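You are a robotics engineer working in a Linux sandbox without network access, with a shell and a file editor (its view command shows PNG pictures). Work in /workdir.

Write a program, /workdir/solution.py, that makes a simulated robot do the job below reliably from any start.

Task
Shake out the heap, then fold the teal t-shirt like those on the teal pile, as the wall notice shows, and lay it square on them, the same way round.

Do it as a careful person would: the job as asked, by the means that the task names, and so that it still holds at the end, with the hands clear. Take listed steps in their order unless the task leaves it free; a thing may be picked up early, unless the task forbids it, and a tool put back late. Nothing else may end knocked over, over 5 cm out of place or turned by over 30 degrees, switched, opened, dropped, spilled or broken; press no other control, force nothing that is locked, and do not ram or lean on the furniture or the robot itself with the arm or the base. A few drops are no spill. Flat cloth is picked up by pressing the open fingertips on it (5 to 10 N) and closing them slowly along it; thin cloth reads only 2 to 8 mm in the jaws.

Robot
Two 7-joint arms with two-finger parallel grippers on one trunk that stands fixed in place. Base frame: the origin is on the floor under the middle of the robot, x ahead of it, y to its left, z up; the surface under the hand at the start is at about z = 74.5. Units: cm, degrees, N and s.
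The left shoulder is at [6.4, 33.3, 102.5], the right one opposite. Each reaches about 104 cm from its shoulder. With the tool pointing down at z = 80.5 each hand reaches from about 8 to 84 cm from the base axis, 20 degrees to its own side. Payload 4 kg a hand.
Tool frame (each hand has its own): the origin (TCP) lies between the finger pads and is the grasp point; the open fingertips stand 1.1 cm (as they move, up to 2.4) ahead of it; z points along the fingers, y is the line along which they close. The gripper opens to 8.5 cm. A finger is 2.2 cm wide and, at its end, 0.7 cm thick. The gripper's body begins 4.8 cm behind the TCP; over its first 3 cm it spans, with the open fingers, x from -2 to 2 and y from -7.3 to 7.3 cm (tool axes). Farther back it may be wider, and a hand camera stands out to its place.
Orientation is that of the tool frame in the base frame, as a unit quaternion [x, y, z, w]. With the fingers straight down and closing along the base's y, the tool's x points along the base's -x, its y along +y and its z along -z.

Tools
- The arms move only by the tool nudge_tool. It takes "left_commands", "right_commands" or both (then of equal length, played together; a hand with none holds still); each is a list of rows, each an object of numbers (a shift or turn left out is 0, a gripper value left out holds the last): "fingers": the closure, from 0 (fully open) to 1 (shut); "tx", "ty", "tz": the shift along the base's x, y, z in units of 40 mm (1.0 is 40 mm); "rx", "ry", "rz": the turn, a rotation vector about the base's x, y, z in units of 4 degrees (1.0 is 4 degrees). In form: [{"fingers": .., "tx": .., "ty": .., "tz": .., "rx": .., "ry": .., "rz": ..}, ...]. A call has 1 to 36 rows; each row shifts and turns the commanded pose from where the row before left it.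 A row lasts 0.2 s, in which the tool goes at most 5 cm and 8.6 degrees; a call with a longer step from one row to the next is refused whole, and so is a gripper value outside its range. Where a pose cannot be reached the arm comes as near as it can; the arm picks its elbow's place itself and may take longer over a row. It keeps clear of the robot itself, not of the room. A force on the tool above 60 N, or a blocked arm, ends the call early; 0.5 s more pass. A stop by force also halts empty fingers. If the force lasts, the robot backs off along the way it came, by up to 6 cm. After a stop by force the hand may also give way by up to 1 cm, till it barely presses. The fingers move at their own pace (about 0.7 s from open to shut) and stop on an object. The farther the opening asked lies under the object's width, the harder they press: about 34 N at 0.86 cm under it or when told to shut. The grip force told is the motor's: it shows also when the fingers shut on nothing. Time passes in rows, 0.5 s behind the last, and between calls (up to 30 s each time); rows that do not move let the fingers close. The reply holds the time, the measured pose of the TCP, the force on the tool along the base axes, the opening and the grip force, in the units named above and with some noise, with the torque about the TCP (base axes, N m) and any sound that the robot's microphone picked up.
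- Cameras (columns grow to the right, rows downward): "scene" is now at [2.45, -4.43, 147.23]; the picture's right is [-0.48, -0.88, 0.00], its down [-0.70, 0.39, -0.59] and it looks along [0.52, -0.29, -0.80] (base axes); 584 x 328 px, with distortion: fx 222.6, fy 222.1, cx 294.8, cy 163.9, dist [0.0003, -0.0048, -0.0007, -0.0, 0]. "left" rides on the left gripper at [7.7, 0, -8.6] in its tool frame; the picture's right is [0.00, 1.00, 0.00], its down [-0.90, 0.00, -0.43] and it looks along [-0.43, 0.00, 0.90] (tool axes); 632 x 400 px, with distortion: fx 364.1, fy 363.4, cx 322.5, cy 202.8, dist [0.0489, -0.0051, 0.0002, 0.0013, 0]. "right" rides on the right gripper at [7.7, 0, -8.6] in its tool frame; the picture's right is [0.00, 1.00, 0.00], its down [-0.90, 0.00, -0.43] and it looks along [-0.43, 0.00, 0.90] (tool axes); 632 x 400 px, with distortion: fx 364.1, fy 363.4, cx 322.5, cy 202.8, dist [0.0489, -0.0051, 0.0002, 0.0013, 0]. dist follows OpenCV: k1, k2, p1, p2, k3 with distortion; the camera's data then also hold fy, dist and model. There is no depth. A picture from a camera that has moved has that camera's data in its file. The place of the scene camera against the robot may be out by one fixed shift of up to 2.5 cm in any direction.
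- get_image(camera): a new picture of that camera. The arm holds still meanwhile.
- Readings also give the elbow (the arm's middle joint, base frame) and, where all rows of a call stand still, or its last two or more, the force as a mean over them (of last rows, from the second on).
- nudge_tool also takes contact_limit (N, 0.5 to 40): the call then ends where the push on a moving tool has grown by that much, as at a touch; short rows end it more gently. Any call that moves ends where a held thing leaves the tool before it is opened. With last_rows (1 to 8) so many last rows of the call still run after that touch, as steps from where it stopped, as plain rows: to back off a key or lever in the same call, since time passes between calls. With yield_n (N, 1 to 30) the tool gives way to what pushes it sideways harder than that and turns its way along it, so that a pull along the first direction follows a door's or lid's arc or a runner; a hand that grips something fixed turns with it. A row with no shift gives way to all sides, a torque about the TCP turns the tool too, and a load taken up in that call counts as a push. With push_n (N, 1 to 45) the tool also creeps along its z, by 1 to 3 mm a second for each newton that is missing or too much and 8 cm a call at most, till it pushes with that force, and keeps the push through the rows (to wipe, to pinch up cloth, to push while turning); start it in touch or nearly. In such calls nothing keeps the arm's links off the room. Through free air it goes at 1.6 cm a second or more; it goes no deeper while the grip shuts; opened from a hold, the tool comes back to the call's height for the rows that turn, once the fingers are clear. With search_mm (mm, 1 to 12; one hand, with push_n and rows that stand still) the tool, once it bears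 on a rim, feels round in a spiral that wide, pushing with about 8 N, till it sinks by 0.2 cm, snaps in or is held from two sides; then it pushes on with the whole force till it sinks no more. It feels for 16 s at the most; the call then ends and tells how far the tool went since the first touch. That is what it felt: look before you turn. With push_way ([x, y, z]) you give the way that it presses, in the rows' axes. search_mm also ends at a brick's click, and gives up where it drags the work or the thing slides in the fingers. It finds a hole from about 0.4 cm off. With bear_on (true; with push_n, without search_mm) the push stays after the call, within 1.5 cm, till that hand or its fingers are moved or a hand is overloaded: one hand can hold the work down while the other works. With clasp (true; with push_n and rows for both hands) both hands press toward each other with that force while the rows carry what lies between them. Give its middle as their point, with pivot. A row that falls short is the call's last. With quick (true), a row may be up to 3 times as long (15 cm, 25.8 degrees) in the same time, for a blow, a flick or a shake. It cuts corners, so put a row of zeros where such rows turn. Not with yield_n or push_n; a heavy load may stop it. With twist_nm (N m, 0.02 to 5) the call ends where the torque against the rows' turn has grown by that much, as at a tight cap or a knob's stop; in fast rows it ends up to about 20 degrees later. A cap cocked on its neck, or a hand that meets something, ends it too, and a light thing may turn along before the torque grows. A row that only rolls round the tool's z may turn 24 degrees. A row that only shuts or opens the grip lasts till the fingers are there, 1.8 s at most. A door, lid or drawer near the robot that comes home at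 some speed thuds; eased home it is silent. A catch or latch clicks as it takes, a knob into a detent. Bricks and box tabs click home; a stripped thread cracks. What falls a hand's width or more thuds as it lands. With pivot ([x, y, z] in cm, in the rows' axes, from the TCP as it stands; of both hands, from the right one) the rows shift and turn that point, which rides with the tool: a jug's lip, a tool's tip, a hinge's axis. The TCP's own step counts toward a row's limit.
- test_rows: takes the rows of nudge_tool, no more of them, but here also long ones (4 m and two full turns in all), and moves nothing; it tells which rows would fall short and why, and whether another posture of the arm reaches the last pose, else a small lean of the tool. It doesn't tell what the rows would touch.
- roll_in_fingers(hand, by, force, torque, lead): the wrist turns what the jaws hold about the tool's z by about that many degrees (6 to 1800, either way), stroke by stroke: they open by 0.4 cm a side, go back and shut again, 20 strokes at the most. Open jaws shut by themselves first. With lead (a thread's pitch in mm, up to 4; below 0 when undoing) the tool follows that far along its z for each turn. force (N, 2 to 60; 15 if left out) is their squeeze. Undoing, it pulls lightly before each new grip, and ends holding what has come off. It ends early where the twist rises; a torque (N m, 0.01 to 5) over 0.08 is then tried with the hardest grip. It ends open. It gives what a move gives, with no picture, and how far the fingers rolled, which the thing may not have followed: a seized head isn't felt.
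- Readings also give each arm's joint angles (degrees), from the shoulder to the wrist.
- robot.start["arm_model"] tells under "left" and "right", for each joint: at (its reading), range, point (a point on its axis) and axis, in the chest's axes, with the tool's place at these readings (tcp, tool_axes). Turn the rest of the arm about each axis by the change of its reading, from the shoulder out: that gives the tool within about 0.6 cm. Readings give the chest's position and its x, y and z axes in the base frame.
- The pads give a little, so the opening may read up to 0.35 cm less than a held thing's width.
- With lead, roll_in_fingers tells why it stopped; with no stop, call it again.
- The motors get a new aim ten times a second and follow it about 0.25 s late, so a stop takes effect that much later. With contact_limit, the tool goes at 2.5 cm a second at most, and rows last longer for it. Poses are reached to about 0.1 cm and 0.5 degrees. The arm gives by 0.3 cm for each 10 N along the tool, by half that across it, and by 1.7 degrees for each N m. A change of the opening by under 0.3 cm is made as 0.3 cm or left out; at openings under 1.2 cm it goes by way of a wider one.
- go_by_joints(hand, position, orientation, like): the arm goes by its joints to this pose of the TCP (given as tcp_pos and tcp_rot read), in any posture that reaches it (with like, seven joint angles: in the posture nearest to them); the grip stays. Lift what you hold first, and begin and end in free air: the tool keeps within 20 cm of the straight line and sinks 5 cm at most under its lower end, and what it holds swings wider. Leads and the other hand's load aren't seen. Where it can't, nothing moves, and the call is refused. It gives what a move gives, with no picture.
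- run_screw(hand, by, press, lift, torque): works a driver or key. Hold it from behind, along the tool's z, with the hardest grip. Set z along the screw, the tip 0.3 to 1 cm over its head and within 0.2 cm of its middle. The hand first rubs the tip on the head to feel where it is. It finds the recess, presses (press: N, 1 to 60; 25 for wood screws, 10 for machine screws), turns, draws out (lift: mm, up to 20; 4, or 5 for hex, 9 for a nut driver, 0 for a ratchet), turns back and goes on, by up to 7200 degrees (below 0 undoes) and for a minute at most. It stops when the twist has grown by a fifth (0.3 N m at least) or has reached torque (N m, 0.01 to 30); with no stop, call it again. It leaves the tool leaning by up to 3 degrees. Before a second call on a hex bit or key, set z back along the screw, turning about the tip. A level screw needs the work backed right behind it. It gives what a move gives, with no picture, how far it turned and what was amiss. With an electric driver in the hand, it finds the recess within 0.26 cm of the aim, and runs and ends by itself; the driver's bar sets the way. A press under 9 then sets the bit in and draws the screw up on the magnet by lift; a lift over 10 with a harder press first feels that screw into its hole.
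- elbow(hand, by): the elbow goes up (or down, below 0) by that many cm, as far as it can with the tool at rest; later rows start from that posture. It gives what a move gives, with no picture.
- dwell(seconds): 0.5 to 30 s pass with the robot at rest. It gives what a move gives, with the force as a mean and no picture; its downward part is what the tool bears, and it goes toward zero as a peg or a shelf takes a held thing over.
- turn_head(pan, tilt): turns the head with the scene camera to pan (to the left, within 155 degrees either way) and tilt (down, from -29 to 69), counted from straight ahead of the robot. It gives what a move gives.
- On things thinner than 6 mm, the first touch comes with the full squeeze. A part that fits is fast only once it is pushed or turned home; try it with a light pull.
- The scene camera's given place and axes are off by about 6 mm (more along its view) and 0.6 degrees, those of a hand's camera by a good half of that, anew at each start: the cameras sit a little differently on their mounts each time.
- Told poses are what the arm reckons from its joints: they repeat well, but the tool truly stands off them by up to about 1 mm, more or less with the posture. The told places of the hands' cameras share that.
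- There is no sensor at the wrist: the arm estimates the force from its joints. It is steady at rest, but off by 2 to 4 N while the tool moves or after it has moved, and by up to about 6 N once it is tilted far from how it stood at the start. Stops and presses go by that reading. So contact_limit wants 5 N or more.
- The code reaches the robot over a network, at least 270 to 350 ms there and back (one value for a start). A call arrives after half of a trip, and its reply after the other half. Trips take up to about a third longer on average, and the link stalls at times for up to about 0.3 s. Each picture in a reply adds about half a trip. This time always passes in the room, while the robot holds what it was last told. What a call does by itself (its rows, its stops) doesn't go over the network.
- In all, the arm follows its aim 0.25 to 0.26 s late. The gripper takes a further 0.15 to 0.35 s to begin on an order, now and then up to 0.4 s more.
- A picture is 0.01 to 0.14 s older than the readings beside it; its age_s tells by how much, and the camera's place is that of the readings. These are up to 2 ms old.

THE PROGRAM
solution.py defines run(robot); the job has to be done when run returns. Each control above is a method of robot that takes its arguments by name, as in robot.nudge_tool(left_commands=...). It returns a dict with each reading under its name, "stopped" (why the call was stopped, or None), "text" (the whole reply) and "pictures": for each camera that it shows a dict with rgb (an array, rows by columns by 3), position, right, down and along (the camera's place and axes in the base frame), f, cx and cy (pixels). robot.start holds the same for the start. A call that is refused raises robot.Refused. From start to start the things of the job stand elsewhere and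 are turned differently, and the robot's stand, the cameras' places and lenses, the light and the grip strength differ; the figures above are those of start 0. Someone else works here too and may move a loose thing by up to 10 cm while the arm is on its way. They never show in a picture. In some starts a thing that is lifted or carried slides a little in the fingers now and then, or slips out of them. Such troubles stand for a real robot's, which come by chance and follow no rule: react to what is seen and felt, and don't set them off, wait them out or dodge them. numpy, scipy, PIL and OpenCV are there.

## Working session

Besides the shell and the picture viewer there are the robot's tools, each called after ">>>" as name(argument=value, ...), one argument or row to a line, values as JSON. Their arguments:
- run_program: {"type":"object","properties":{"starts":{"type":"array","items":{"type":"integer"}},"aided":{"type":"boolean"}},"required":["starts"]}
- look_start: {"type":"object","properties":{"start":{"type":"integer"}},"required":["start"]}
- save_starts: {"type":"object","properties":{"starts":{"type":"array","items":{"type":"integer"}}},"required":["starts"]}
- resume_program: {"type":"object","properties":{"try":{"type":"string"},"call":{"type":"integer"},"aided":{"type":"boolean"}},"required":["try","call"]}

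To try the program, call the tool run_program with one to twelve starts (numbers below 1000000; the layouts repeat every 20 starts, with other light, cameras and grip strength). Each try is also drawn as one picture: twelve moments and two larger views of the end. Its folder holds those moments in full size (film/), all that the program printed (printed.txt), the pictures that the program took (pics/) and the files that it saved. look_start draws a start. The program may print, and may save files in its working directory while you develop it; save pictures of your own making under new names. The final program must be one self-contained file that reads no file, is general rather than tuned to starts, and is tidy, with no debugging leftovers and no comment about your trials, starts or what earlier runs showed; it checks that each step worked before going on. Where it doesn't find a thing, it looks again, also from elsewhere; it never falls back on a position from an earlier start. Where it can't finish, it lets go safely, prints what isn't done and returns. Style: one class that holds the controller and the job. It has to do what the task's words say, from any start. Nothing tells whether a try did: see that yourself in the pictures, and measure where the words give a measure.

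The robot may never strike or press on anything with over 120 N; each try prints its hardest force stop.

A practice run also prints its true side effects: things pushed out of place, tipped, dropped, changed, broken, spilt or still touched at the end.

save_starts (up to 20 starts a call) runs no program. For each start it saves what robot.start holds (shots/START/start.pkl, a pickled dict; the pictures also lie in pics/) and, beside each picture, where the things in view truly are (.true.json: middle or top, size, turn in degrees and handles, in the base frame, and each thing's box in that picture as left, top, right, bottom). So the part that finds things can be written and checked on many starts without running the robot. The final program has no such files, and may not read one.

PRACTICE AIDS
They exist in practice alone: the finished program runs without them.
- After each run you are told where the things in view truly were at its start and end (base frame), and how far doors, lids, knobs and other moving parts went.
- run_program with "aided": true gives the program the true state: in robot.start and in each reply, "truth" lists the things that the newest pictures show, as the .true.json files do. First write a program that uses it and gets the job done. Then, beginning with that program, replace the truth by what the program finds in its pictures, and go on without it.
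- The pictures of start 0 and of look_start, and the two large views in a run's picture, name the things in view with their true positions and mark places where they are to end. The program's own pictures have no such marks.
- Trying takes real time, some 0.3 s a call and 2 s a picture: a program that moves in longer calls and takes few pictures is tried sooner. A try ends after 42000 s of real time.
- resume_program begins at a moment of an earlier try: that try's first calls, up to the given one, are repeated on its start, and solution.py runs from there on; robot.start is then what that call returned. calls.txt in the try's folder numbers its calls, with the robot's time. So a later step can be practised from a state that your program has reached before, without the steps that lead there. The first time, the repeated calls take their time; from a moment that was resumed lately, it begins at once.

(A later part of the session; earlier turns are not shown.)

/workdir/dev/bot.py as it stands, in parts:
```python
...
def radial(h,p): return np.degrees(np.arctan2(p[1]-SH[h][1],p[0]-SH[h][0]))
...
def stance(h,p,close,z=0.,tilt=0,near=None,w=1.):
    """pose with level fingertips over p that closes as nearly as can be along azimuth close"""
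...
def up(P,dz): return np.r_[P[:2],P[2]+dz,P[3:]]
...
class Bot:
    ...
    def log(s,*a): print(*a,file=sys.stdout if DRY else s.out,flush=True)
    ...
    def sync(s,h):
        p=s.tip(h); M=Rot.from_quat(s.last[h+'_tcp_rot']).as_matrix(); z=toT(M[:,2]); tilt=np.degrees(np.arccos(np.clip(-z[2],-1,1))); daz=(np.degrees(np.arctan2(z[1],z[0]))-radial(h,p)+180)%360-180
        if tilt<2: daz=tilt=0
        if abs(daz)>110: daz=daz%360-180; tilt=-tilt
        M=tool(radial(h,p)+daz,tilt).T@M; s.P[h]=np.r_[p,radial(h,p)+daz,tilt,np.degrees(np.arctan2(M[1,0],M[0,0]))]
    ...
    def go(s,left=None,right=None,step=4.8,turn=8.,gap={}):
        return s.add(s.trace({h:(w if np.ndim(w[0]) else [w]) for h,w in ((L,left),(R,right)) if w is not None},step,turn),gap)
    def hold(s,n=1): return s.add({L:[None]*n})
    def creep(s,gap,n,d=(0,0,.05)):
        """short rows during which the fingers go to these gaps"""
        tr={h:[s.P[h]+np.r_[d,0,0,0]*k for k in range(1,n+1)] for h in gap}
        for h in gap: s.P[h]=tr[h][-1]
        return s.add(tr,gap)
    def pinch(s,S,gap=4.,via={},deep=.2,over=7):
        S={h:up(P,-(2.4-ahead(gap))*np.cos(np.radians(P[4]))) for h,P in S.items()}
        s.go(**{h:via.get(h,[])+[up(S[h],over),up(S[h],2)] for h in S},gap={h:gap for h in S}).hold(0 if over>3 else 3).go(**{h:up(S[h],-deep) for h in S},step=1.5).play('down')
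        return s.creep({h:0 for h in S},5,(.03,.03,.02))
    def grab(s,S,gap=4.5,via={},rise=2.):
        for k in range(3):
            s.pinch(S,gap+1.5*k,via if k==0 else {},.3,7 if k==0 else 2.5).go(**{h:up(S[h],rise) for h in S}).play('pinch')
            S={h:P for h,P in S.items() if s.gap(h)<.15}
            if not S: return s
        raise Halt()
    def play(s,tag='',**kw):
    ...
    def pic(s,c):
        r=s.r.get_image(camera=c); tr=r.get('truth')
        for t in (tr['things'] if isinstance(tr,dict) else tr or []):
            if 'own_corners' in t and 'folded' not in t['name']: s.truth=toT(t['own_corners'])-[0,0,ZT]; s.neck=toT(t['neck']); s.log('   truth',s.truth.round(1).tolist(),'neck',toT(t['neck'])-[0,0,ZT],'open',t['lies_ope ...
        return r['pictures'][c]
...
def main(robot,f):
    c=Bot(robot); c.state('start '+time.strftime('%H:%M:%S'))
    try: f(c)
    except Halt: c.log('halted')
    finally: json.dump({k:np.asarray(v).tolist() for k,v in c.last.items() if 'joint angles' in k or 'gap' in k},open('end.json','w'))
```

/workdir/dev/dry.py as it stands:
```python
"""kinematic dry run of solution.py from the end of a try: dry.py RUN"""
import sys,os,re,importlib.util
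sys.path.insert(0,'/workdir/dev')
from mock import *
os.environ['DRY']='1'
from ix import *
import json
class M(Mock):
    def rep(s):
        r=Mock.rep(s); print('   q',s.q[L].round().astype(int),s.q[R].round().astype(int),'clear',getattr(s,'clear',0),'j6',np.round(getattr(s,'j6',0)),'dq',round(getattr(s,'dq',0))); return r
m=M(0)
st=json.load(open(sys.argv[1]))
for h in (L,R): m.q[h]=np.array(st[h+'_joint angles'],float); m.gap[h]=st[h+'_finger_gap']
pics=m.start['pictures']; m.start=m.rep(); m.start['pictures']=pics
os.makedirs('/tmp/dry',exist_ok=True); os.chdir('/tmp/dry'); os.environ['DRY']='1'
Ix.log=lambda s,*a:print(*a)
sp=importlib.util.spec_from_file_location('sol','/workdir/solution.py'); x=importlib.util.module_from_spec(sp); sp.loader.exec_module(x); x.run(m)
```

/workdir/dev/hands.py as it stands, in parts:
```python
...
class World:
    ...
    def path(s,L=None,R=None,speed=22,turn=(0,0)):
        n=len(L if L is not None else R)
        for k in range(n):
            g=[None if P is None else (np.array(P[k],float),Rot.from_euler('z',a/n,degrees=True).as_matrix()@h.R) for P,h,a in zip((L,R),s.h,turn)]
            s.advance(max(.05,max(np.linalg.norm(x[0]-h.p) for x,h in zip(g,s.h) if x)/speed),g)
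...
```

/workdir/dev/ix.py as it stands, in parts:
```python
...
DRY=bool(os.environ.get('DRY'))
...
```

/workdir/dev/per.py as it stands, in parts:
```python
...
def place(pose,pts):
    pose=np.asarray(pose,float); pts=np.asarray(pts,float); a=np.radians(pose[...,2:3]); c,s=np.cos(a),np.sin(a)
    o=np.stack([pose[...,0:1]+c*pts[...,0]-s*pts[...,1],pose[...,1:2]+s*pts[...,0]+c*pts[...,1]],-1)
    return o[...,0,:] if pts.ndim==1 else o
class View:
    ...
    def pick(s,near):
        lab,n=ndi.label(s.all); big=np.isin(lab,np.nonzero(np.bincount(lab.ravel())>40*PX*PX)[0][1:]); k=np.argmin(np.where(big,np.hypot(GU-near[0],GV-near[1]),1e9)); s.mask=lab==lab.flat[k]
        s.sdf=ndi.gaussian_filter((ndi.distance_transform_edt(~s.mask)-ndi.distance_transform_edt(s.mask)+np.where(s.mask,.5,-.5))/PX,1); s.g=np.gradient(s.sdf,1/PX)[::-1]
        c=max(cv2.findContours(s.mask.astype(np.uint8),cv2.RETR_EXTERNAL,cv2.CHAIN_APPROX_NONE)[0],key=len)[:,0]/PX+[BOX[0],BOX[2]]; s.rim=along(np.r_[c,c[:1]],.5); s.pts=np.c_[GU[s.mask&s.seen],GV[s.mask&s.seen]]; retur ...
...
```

View /workdir/dev/o.png

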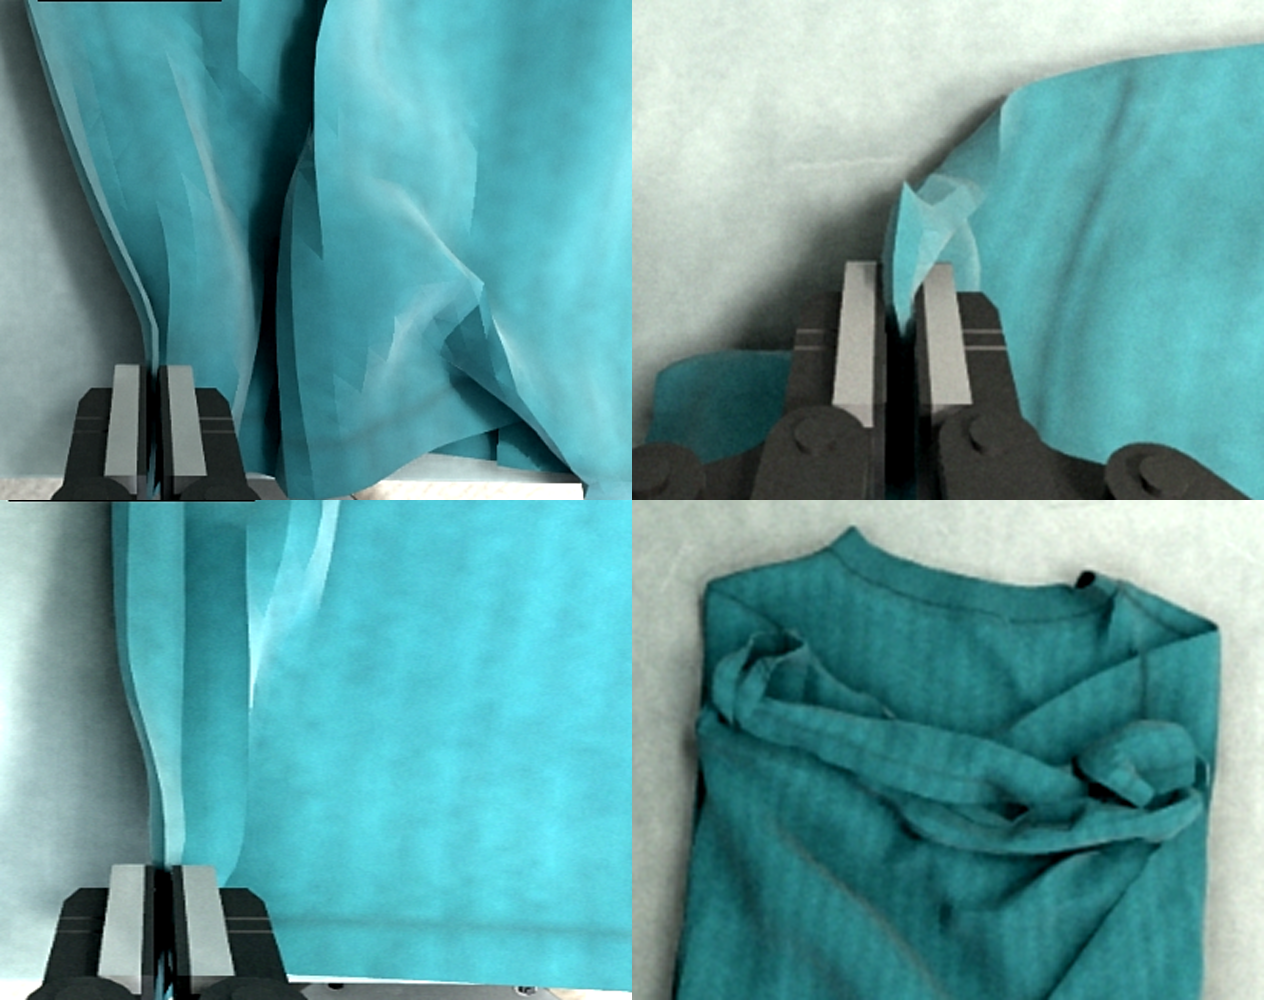

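```bash
cd /workdir; cp solution.py dev/exp020.py
python3 - <<'E'
s=open('/workdir/dev/bot.py').read()
s=s.replace("def pinch(s,S,gap=4.,via={},deep=.2,over=7):","def pinch(s,S,gap=4.,via={},deep=.2,over=7,lift=.02):").replace("5,(.03,.03,.02))","5,(.03,.03,lift))")
s=s.replace("def grab(s,S,gap=4.5,via={},rise=2.):","def grab(s,S,gap=4.5,via={},rise=2.,deep=.3,lift=.02):").replace("via if k==0 else {},.3,7 if k==0 else 2.5)","via if k==0 else {},deep,7 if k==0 else 2.5,lift)")
open('/workdir/dev/bot.py','w').write(s)
E
cat > solution.py <<'E'
import sys; sys.path.insert(0,'/workdir/dev')
from bot import *
def look(c,u,via=[],v=70): return via+[[u,v,50,np.clip(radial(R,(u,v))+5,65,90),20,0]]
def rect(p,near,z=1.2,c=None,dry=None):
    if DRY: return np.array(dry[0],float),dry[1],dry[2]
    v=View(p,ZT+z).pick(near); F=None
    best=min((np.ptp(q[:,0])*np.ptp(q[:,1])*0+np.prod(np.diff(np.percentile(q,[4,96],axis=0),axis=0)),a) for a in np.arange(-30,30,.5) for q in [place([0,0,-a],v.rim)])
    q=place([0,0,-best[1]],v.rim); lo,hi=np.percentile(q,[8,1.5],axis=0)[[0,1],[0,1]],np.percentile(q,[92,98.5],axis=0)[[0,1],[0,1]]
    F=np.r_[place([0,0,best[1]],(lo+hi)/2),best[1]]; c.log('rect',F,hi-lo); return F,*(hi-lo)
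def job(c):
    P=stance(R,(-9,108),0,z=.4-1.3*.9,tilt=25)
    c.go(right=[[-10,100,20,95,28,0],up(P,3)]).go(right=P,step=1.7).play('down'); c.go(right=P+[0,3.2,0,0,0,0],step=1.1).play('slide',push_n=7); c.sync(R)
    c.go(right=[up(c.P[R],8),[-9,64,36,95,15,0]]).play('look'); p=c.pic(R)
    if DRY: a,b=np.array([-22,53.]),np.array([3,52.5])
    else:
        v=View(p).pick((-9,70)); m=v.pts[v.pts[:,1]<62]; ul,ur=np.percentile(m[:,0],[1,99]); a,b=[np.array([x,np.percentile(m[np.abs(m[:,0]-x)<1.2,1],2)+1.]) for x in (ul+2,ur-2)]; c.log(a,b)
    S={L:np.r_[a,.25,88,0,-92],R:np.r_[b,.25,125,0,-55]}
    c.grab(S,4.5,via={R:[[-3,58,22,120,5,-45]]},rise=2); c.pic(L); c.pic(R)
    c.go(left=[[a[0],44,8],[a[0],27,18]],right=[[b[0],44,8,140,0,-40],[b[0],27,18,178,0,-2]],step=4.5).play('pull'); c.pic('scene')
    top=c.neck[1]+1.8 if not DRY else 83.; x=min(top-11.5,74); c.log('top',top,x)
    c.go(left=[[a[0],44,21,88,5],[a[0],x-14,13,87,28],[a[0],x,3.4,86,45]],right=[[b[0],44,21,140,0,-40],[b[0],x-14,13,115,0,-65],[b[0],x,3,110,0,-70]],step=3.5)
    c.creep({L:3,R:3.5},4,(0,.1,.1)).play('fold'); c.pic(L); c.pic(R)
    c.go(left=[c.P[L]+[0,2,1.2,0,0,0],c.P[L]+[0,4,5,0,0,0]],right=[c.P[R]+[0,4,0,0,0,0],c.P[R]+[0,7,4,0,0,0]],step=2)
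    c.go(left=[[-30,62,16,88,35,-60],[-36,38,16,85,15,0]],right=look(c,-9,[[-2,73,28,100,10,-40]],66),gap={R:8.5}).play('off'); F,w,h=rect(c.pic(R),(-9,67),c=c,dry=((-9,66,0),30,36))
    PILE=np.array([65.7,76.2,-4]); d=7; G=np.r_[place(PILE,np.array([-14.3-d-w/2,0])),PILE[2]]; q=np.array([w/2-2.2,-1.])
    P=np.r_[place(F,q),-.35,110,0,110-180-F[2]]; E=np.r_[place(G,q),-.35,65,0,65-180-G[2]]
    c.go(right=[up(P,20)+[-5,0,0,-10,8,30],up(P,3)]).go(right=P,step=1.7).play('over')
    c.hold(1).go(right=P+(E-P)*.04).go(right=E,step=4).play('slide',push_n=7); c.sync(R)
    c.go(right=look(c,45,[up(c.P[R],8)],68)).play('look'); p=c.pic(R); F,w,h=rect(p,G[:2],c=c,dry=(G,30,36)); PILE=rect(p,PILE[:2],3.9,c,(PILE,28.6,37.2))[0]
    q=place(F,np.array([-w/2+1.2,-1.5])); S={R:np.r_[q,.48,F[2],8,-90]}
    c.grab(S,5.5,via={R:[[25,74,25,30,10,-55]]},rise=2,deep=.2,lift=.08); c.pic(R)
    xs=place([0,0,-PILE[2]],q-PILE[:2])[0]; xe=14.3-3.1; W=lambda x,z,t:np.r_[place(PILE,np.array([x,-1.5])),z,PILE[2],t,-90]
    c.go(right=[W(xs+3,6,5),W(xs+12,13,0),W(xs+w-4,19,0)],step=3.5).play('roll'); c.pic('scene')
    c.go(right=[W(xs+w+12,18,0),W(xe-5,9.5,5),W(xe,6,10)],step=3.5).creep({R:4},4,(.1,0,.05)).play('lay'); c.pic('scene'); c.pic(R)
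    c.go(right=[W(xe+4,6.2,15),W(xe+6,11,18)],step=2).go(right=look(c,58,[[70,73,28,30,18,-40]],68),gap={R:8.5}).play('off'); rect(c.pic(R),PILE[:2],5,c,(PILE,0,0)); c.pic('scene')
def run(robot): main(robot,job)
E
python3 dev/dry.py runs/019_start0/end.json
```

```text
   q [ 60  34  37  90 -32  51  38] [ -9  28 -14  28  27 102 -36] clear 0 j6 0 dq 0
[0.0|0] start 14:38:19 L[-33.9  38.1  16. ] F[0 0 0] g3.48 q60,34,37,90,-32,51,38 R[-11.1  77.6  52.9] F[0 0 0] g8.52 q-9,28,-14,28,27,102,-36
   q [ 60  34  37  90 -32  51  38] [-24  77 -11  28  27  51 -34] clear (46.2, 1.5, 0.7, 0) j6 [51. 94.] dq 9
[3.9|0] down(15) L[-33.9  38.1  16. ] F[0 0 0] g3.48 q60,34,37,90,-32,51,38 R[ -9.  108.7  -0.3] F[0 0 0] g8.52 q-24,77,-11,28,27,51,-34
   q [ 60  34  37  90 -32  51  38] [-24  79  -8  27  29  45 -37] clear (47.6, 2.8, 0.6, 2) j6 [45. 49.] dq 2
[5.4|0] slide(3) L[-33.9  38.1  16. ] F[0 0 0] g3.48 q60,34,37,90,-32,51,38 R[ -9.  111.9  -0.3] F[0 0 0] g8.52 q-24,79,-8,27,29,45,-37
   q [ 60  34  37  90 -32  51  38] [-17  12 -21  81  15  77 -45] clear (39.4, 2.5, 2.9, 13) j6 [47. 77.] dq 11
[9.1|0] look(14) L[-33.9  38.1  16. ] F[0 0 0] g3.48 q60,34,37,90,-32,51,38 R[-9. 64. 36.] F[0 0 0] g8.52 q-17,12,-21,81,15,77,-45
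   q [ 60  77  51  30 -50  82 -82] [-23  33 -14 134  29  15  28] clear (24.9, 1.8, 1.9, 23) j6 [15. 87.] dq 12
[15.3|0] down(24) L[-22.   53.   -0.3] F[0 0 0] g4.50 q60,77,51,30,-50,82,-82 R[ 3.  52.5 -0.3] F[0 0 0] g4.50 q-23,33,-14,134,29,15,28
   q [ 59  75  51  28 -49  84 -82] [-27  29 -19 133  26  21  31] clear (25.0, 1.8, 1.9, 0) j6 [15. 84.] dq 6
[17.4|0] pinch(6) L[-22.   53.    2.2] F[0 0 0] g0.40 q59,75,51,28,-49,84,-82 R[ 3.  52.5  2.2] F[0 0 0] g0.40 q-27,29,-19,133,26,21,31
   q [ 92  36  64  95 -35  69 -65] [-17 -21 -43 137 -16  60  30] clear (22.9, 1.7, 1.9, 3) j6 [23. 79.] dq 17
[20.7|0] pull(7) L[-22.  27.  18.] F[0 0 0] g0.40 q92,36,64,95,-35,69,-65 R[ 3. 27. 18.] F[0 0 0] g0.40 q-17,-21,-43,137,-16,60,30
top 83.0 71.5
   q [ 62  75  43  48 -73  29 -52] [-33  40 -12 100  12  41  60] clear (23.7, 1.7, 1.9, 0) j6 [28. 86.] dq 9
[25.9|1] fold(19) L[-22.   71.9   3.8] F[0 0 0] g3.00 q62,75,43,48,-73,29,-52 R[ 3.  71.9  3.4] F[0 0 0] g3.50 q-33,40,-12,100,12,41,60
   q [ 59  36  41  89 -36  53  43] [  1  14   0  53  15  99 -42] clear (26.1, 2.9, 2.9, 0) j6 [31. 99.] dq 12
[31.6|1] off(19) L[-36.  38.  16.] F[0 0 0] g3.00 q59,36,41,89,-36,53,43 R[-9. 66. 50.] F[0 0 0] g8.50 q1,14,0,53,15,99,-42
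   q [ 59  36  41  89 -36  53  43] [-30  39  -9 114  13  28  56] clear (44.6, 1.9, 2.7, 0) j6 [28. 91.] dq 12
[35.8|1] over(14) L[-36.  38.  16.] F[0 0 0] g3.00 q59,36,41,89,-36,53,43 R[ 3.8 65.  -0.4] F[0 0 0] g8.50 q-30,39,-9,114,13,28,56
   q [ 59  36  41  89 -36  53  43] [-79  51 -15  85  16  46  99] clear (49.3, 2.9, 2.3, 0) j6 [28. 46.] dq 6
[39.1|1] slide(12) L[-36.  38.  16.] F[0 0 0] g3.00 q59,36,41,89,-36,53,43 R[42.2 76.8 -0.3] F[0 0 0] g8.50 q-79,51,-15,85,16,46,99
   q [ 59  36  41  89 -36  53  43] [-78  10   3  57  -4  93  10] clear (52.1, 1.2, 0.5, 15) j6 [52. 93.] dq 7
[43.2|1] look(16) L[-36.  38.  16.] F[0 0 0] g3.00 q59,36,41,89,-36,53,43 R[45. 68. 50.] F[0 0 0] g8.50 q-78,10,3,57,-4,93,10
   q [ 59  36  41  89 -36  53  43] [-40  48  -7  91  18  45 -27] clear (50.9, 1.1, 0.6, 1) j6 [45. 88.] dq 8
[47.6|1] down(15) L[-36.  38.  16.] F[0 0 0] g3.00 q59,36,41,89,-36,53,43 R[15.6 78.2 -0.1] F[0 0 0] g5.50 q-40,48,-7,91,18,45,-27
   q [ 59  36  41  89 -36  53  43] [-41  45  -7  91  18  48 -26] clear (55.1, 1.5, 0.3, 5) j6 [45. 48.] dq 3
[49.7|1] pinch(6) L[-36.  38.  16.] F[0 0 0] g3.00 q59,36,41,89,-36,53,43 R[15.6 78.2  2.5] F[0 0 0] g0.40 q-41,45,-7,91,18,48,-26
   q [ 59  36  41  89 -36  53  43] [-78  36 -14  74   9  72  14] clear (55.6, 1.4, 0.2, 0) j6 [49. 72.] dq 5
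[53.1|1] roll(10) L[-36.  38.  16.] F[0 0 0] g3.00 q59,36,41,89,-36,53,43 R[41.6 76.4 19. ] F[0 0 0] g0.40 q-78,36,-14,74,9,72,14
   q [ 59  36  41  89 -36  53  43] [-95  69  -8  30  15  75  41] clear (56.2, 2.8, 0.0, 7) j6 [73. 79.] dq 5
[57.5|1] lay(15) L[-36.  38.  16.] F[0 0 0] g3.00 q59,36,41,89,-36,53,43 R[77.2 73.9  6.2] F[0 0 0] g4.00 q-95,69,-8,30,15,75,41
   q [ 59  36  41  89 -36  53  43] [-99  26 -12  35  -1 100  18] clear (56.2, 2.8, 0.0, 0) j6 [ 68. 100.] dq 13
[62.4|1] off(15) L[-36.  38.  16.] F[0 0 0] g3.00 q59,36,41,89,-36,53,43 R[58. 68. 50.] F[0 0 0] g8.50 q-99,26,-12,35,-1,100,18
```

>>> resume_program(
  try="019_start0",
  call=48,
  aided=true,
)

```text
start 0: the program ran to its end; ended at 220 s after 30 calls; force stops 0; side effects: none; picture: runs/021_start0/film.png
truly, at the start (base frame, cm): teal t-shirt middle [60.8, -42.1, 78.9], its own corners (two of the hem, then the upper outer ends) [[53.6, -36.0, 74.9], [62.9, -41.5, 74.7], [46.3, -45.3, 75.7], [60.2, -33.0, 74.6]], the middle of its top edge [66.3, -52.1, 75.0], 12% lying open
truly, at the end (base frame, cm): teal t-shirt middle [13.3, -93.3, 79.7], its own corners (two of the hem, then the upper outer ends) [[22.9, -96.2, 75.2], [27.2, -96.6, 74.9], [11.4, -98.9, 79.6], [22.1, -95.8, 79.2]], the middle of its top edge [20.4, -101.3, 78.6], 23% lying open
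```

```bash
cd /workdir/dev; python3 tv.py 021 | cut -c1-220
```

```text
[150.2|0] start 14:39:13 L[-33.9  38.1  16. ] F[-1  0  0] g3.48 q60,34,37,90,-32,51,38 R[-11.   77.6  52.9] F[-2  1  2] g8.52 q-9,28,-14,28,27,102,-36
[155.0|42] down(15) L[-33.9  38.1  16. ] F[0 0 1] g3.48 q60,34,37,90,-32,51,38 R[ -9.1 108.7  -0. ] F[-2  0 -2] g8.52 q-24,77,-11,29,27,50,-35
[156.6|71] slide(3) L[-33.9  38.   16. ] F[-1  0  1] g3.48 q60,34,37,90,-32,51,38 R[ -9.  112.2  -0.3] F[-2 -2  4] g8.56 q-24,80,-9,25,29,45,-36
[161.0|118] look(14) L[-33.9  38.1  16. ] F[0 0 1] g3.48 q60,34,37,90,-32,51,38 R[-8.9 64.  35.4] F[-1  0  2] g8.52 q-15,12,-19,82,14,76,-45
   truth [[2.8, 50.1, 1.4], [-18.2, 51.7, 1.9], [-16.4, 103.5, 1.5], [-8.3, 103.2, 2.7]] neck [ -7.6 116.    0.2] open 0.58 top 3.8
[-22.   51.2] [ 4.  50.5]
[167.5|156] down(24) L[-22.   51.4   0.1] F[1 0 8] g4.49 q61,76,52,34,-50,82,-80 R[ 4.  50.6  0.1] F[ 1  1 10] g4.60 q-20,31,-11,138,28,12,28
[170.4|239] pinch(6) L[-22.1  51.    1.9] F[2 1 0] g0.32 q60,75,51,32,-49,85,-80 R[ 4.  50.4  1.9] F[0 0 0] g0.29 q-25,28,-17,137,26,18,30
   truth [[2.3, 50.3, 1.8], [-18.6, 51.3, 3.9], [-16.5, 101.8, 1.5], [-8.3, 101.4, 2.7]] neck [ -7.8 114.3   0.2] open 0.58 top 4.3
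   truth [[2.3, 50.3, 1.8], [-18.6, 51.3, 3.9], [-16.5, 101.8, 1.5], [-8.3, 101.4, 2.7]] neck [ -7.8 114.3   0.2] open 0.58 top 4.3
[174.2|357] pull(7) L[-22.   27.   17.9] F[ 2  0 -1] g0.32 q91,38,66,93,-36,73,-64 R[ 4. 27. 18.] F[1 3 0] g0.29 q-14,-23,-39,138,-16,61,30
   truth [[2.5, 26.9, 17.9], [-18.5, 27.5, 19.7], [-20.4, 71.3, 1.5], [-12.2, 70.8, 2.7]] neck [-11.5  83.8   0.2] open 0.53 top 20.3
top 85.592535 74
[180.3|551] fold(19) L[-22.   74.5   3.8] F[-1  0  1] g3.04 q60,80,50,36,-70,35,-64 R[ 4.  74.4  3.5] F[ 0 -1 -1] g3.48 q-33,42,-9,96,9,44,65
   truth [[2.8, 73.1, 2.8], [-18.2, 75.3, 4.9], [-20.4, 74.0, 0.9], [-12.9, 72.9, 2.6]] neck [-11.5  85.6   0.2] open 0.34 top 5.9
   truth [[2.8, 73.1, 2.8], [-18.2, 75.3, 4.9], [-20.4, 74.0, 0.9], [-12.9, 72.9, 2.6]] neck [-11.5  85.6   0.2] open 0.34 top 5.9
[186.2|662] off(19) L[-36.   37.9  16.1] F[1 0 2] g3.04 q56,34,35,90,-32,51,41 R[-9.1 66.  50. ] F[-2  1  0] g8.47 q3,14,3,53,13,99,-41
   truth [[2.6, 75.2, 3.6], [-18.0, 77.6, 3.3], [-20.4, 73.8, 1.1], [-12.9, 72.9, 2.6]] neck [-11.5  85.6   0.2] open 0.34 top 5.8
rect [-12.2  67.6  -4. ] [31.7 37.5]
[190.7|696] over(14) L[-36.  38.  16.] F[1 0 1] g3.04 q56,34,36,89,-32,51,40 R[ 1.5 65.6 -0.3] F[0 0 4] g8.52 q-26,40,-8,111,11,30,51
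[194.2|827] slide(13) L[-36.   37.9  16. ] F[1 0 1] g3.04 q56,34,36,89,-32,51,40 R[42.1 76.8 -0.7] F[-2  0  7] g8.56 q-79,52,-16,84,17,47,98
[198.3|868] look(16) L[-36.  38.  16.] F[1 0 1] g3.04 q56,34,35,89,-32,51,40 R[45.1 68.  49.7] F[-1  0  0] g8.47 q-76,10,6,58,-4,92,10
   truth [[41.9, 86.8, 1.9], [16.8, 80.3, 3.2], [16.0, 76.1, 1.1], [23.5, 78.1, 2.6]] neck [19.9 90.3  0.2] open 0.36 top 5.9
rect [27.2 73.7 15.5] [34.3 37.1]
rect [65.3 77.5 -6. ] [27.4 38.8]
[202.9|906] down(15) L[-36.   37.9  16. ] F[1 0 0] g3.04 q56,34,35,89,-32,51,40 R[12.2 68.   0.1] F[ 1 -2  8] g5.52 q-34,39,-8,114,26,30,-24
[205.0|988] pinch(6) L[-36.  38.  16.] F[1 0 0] g3.04 q56,34,35,89,-32,51,40 R[12.2 67.9  2.1] F[ 0 -1 -1] g0.40 q-36,36,-9,113,24,34,-22
   truth [[40.8, 86.3, 2.0], [15.6, 80.0, 3.0], [15.0, 75.8, 1.2], [22.5, 77.9, 2.6]] neck [18.8 89.9  0.2] open 0.35 top 5.9
[209.0|1174] roll(13) L[-36.  38.  16.] F[1 0 0] g3.04 q56,34,35,89,-32,51,40 R[43.7 78.3 19.1] F[-1  0  0] g0.36 q-78,39,-14,67,8,75,14
   truth [[46.2, 84.6, 2.0], [39.4, 89.3, 2.8], [42.2, 82.1, 4.8], [35.7, 84.5, 4.8]] neck [38.  92.1  1.9] open 0.14 top 20.6
[213.5|1363] lay(15) L[-36.  38.  16.] F[1 0 0] g3.04 q56,34,35,89,-32,51,40 R[76.7 74.8  6.1] F[ 0 -1  0] g3.96 q-94,69,-6,29,14,75,38
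   truth [[51.8, 84.2, 0.7], [49.1, 87.6, 0.5], [61.9, 77.9, 5.1], [52.1, 83.4, 4.8]] neck [57.2 86.1  4.1] open 0.23 top 9.8
   truth [[51.8, 84.2, 0.7], [49.1, 87.6, 0.5], [61.9, 77.9, 5.1], [52.1, 83.4, 4.8]] neck [57.2 86.1  4.1] open 0.23 top 9.8
[218.7|1470] off(15) L[-36.  38.  16.] F[0 0 1] g3.04 q56,34,35,89,-32,51,40 R[57.9 67.9 50. ] F[-1  0  0] g8.52 q-98,26,-10,35,-2,100,18
   truth [[51.8, 84.2, 0.7], [49.1, 87.5, 0.4], [61.9, 78.0, 5.1], [52.1, 83.4, 4.7]] neck [57.2 86.1  4.1] open 0.23 top 9.7
rect [62.6 78.2 -6. ] [34.2 39.3]
   truth [[51.8, 84.2, 0.7], [49.1, 87.5, 0.4], [61.9, 78.0, 5.1], [52.1, 83.4, 4.7]] neck [57.2 86.1  4.1] open 0.23 top 9.7

78 219.9 s get_image
['073_scene', '078_right', '082_left', '083_right', '085_scene', '087_left', '088_right', '091_right', '096_right', '099_right', '102_scene', '104_scene', '105_right', '107_right', '108_scene']
```

```bash
cd /workdir/dev; q=1 python3 tv.py 021 78 82 83 87 88 91 >/dev/null; cp o.png o2.png; q=1 python3 tv.py 021 96 99 102 104 105 107 >/dev/null
```

```text
(no output)
```

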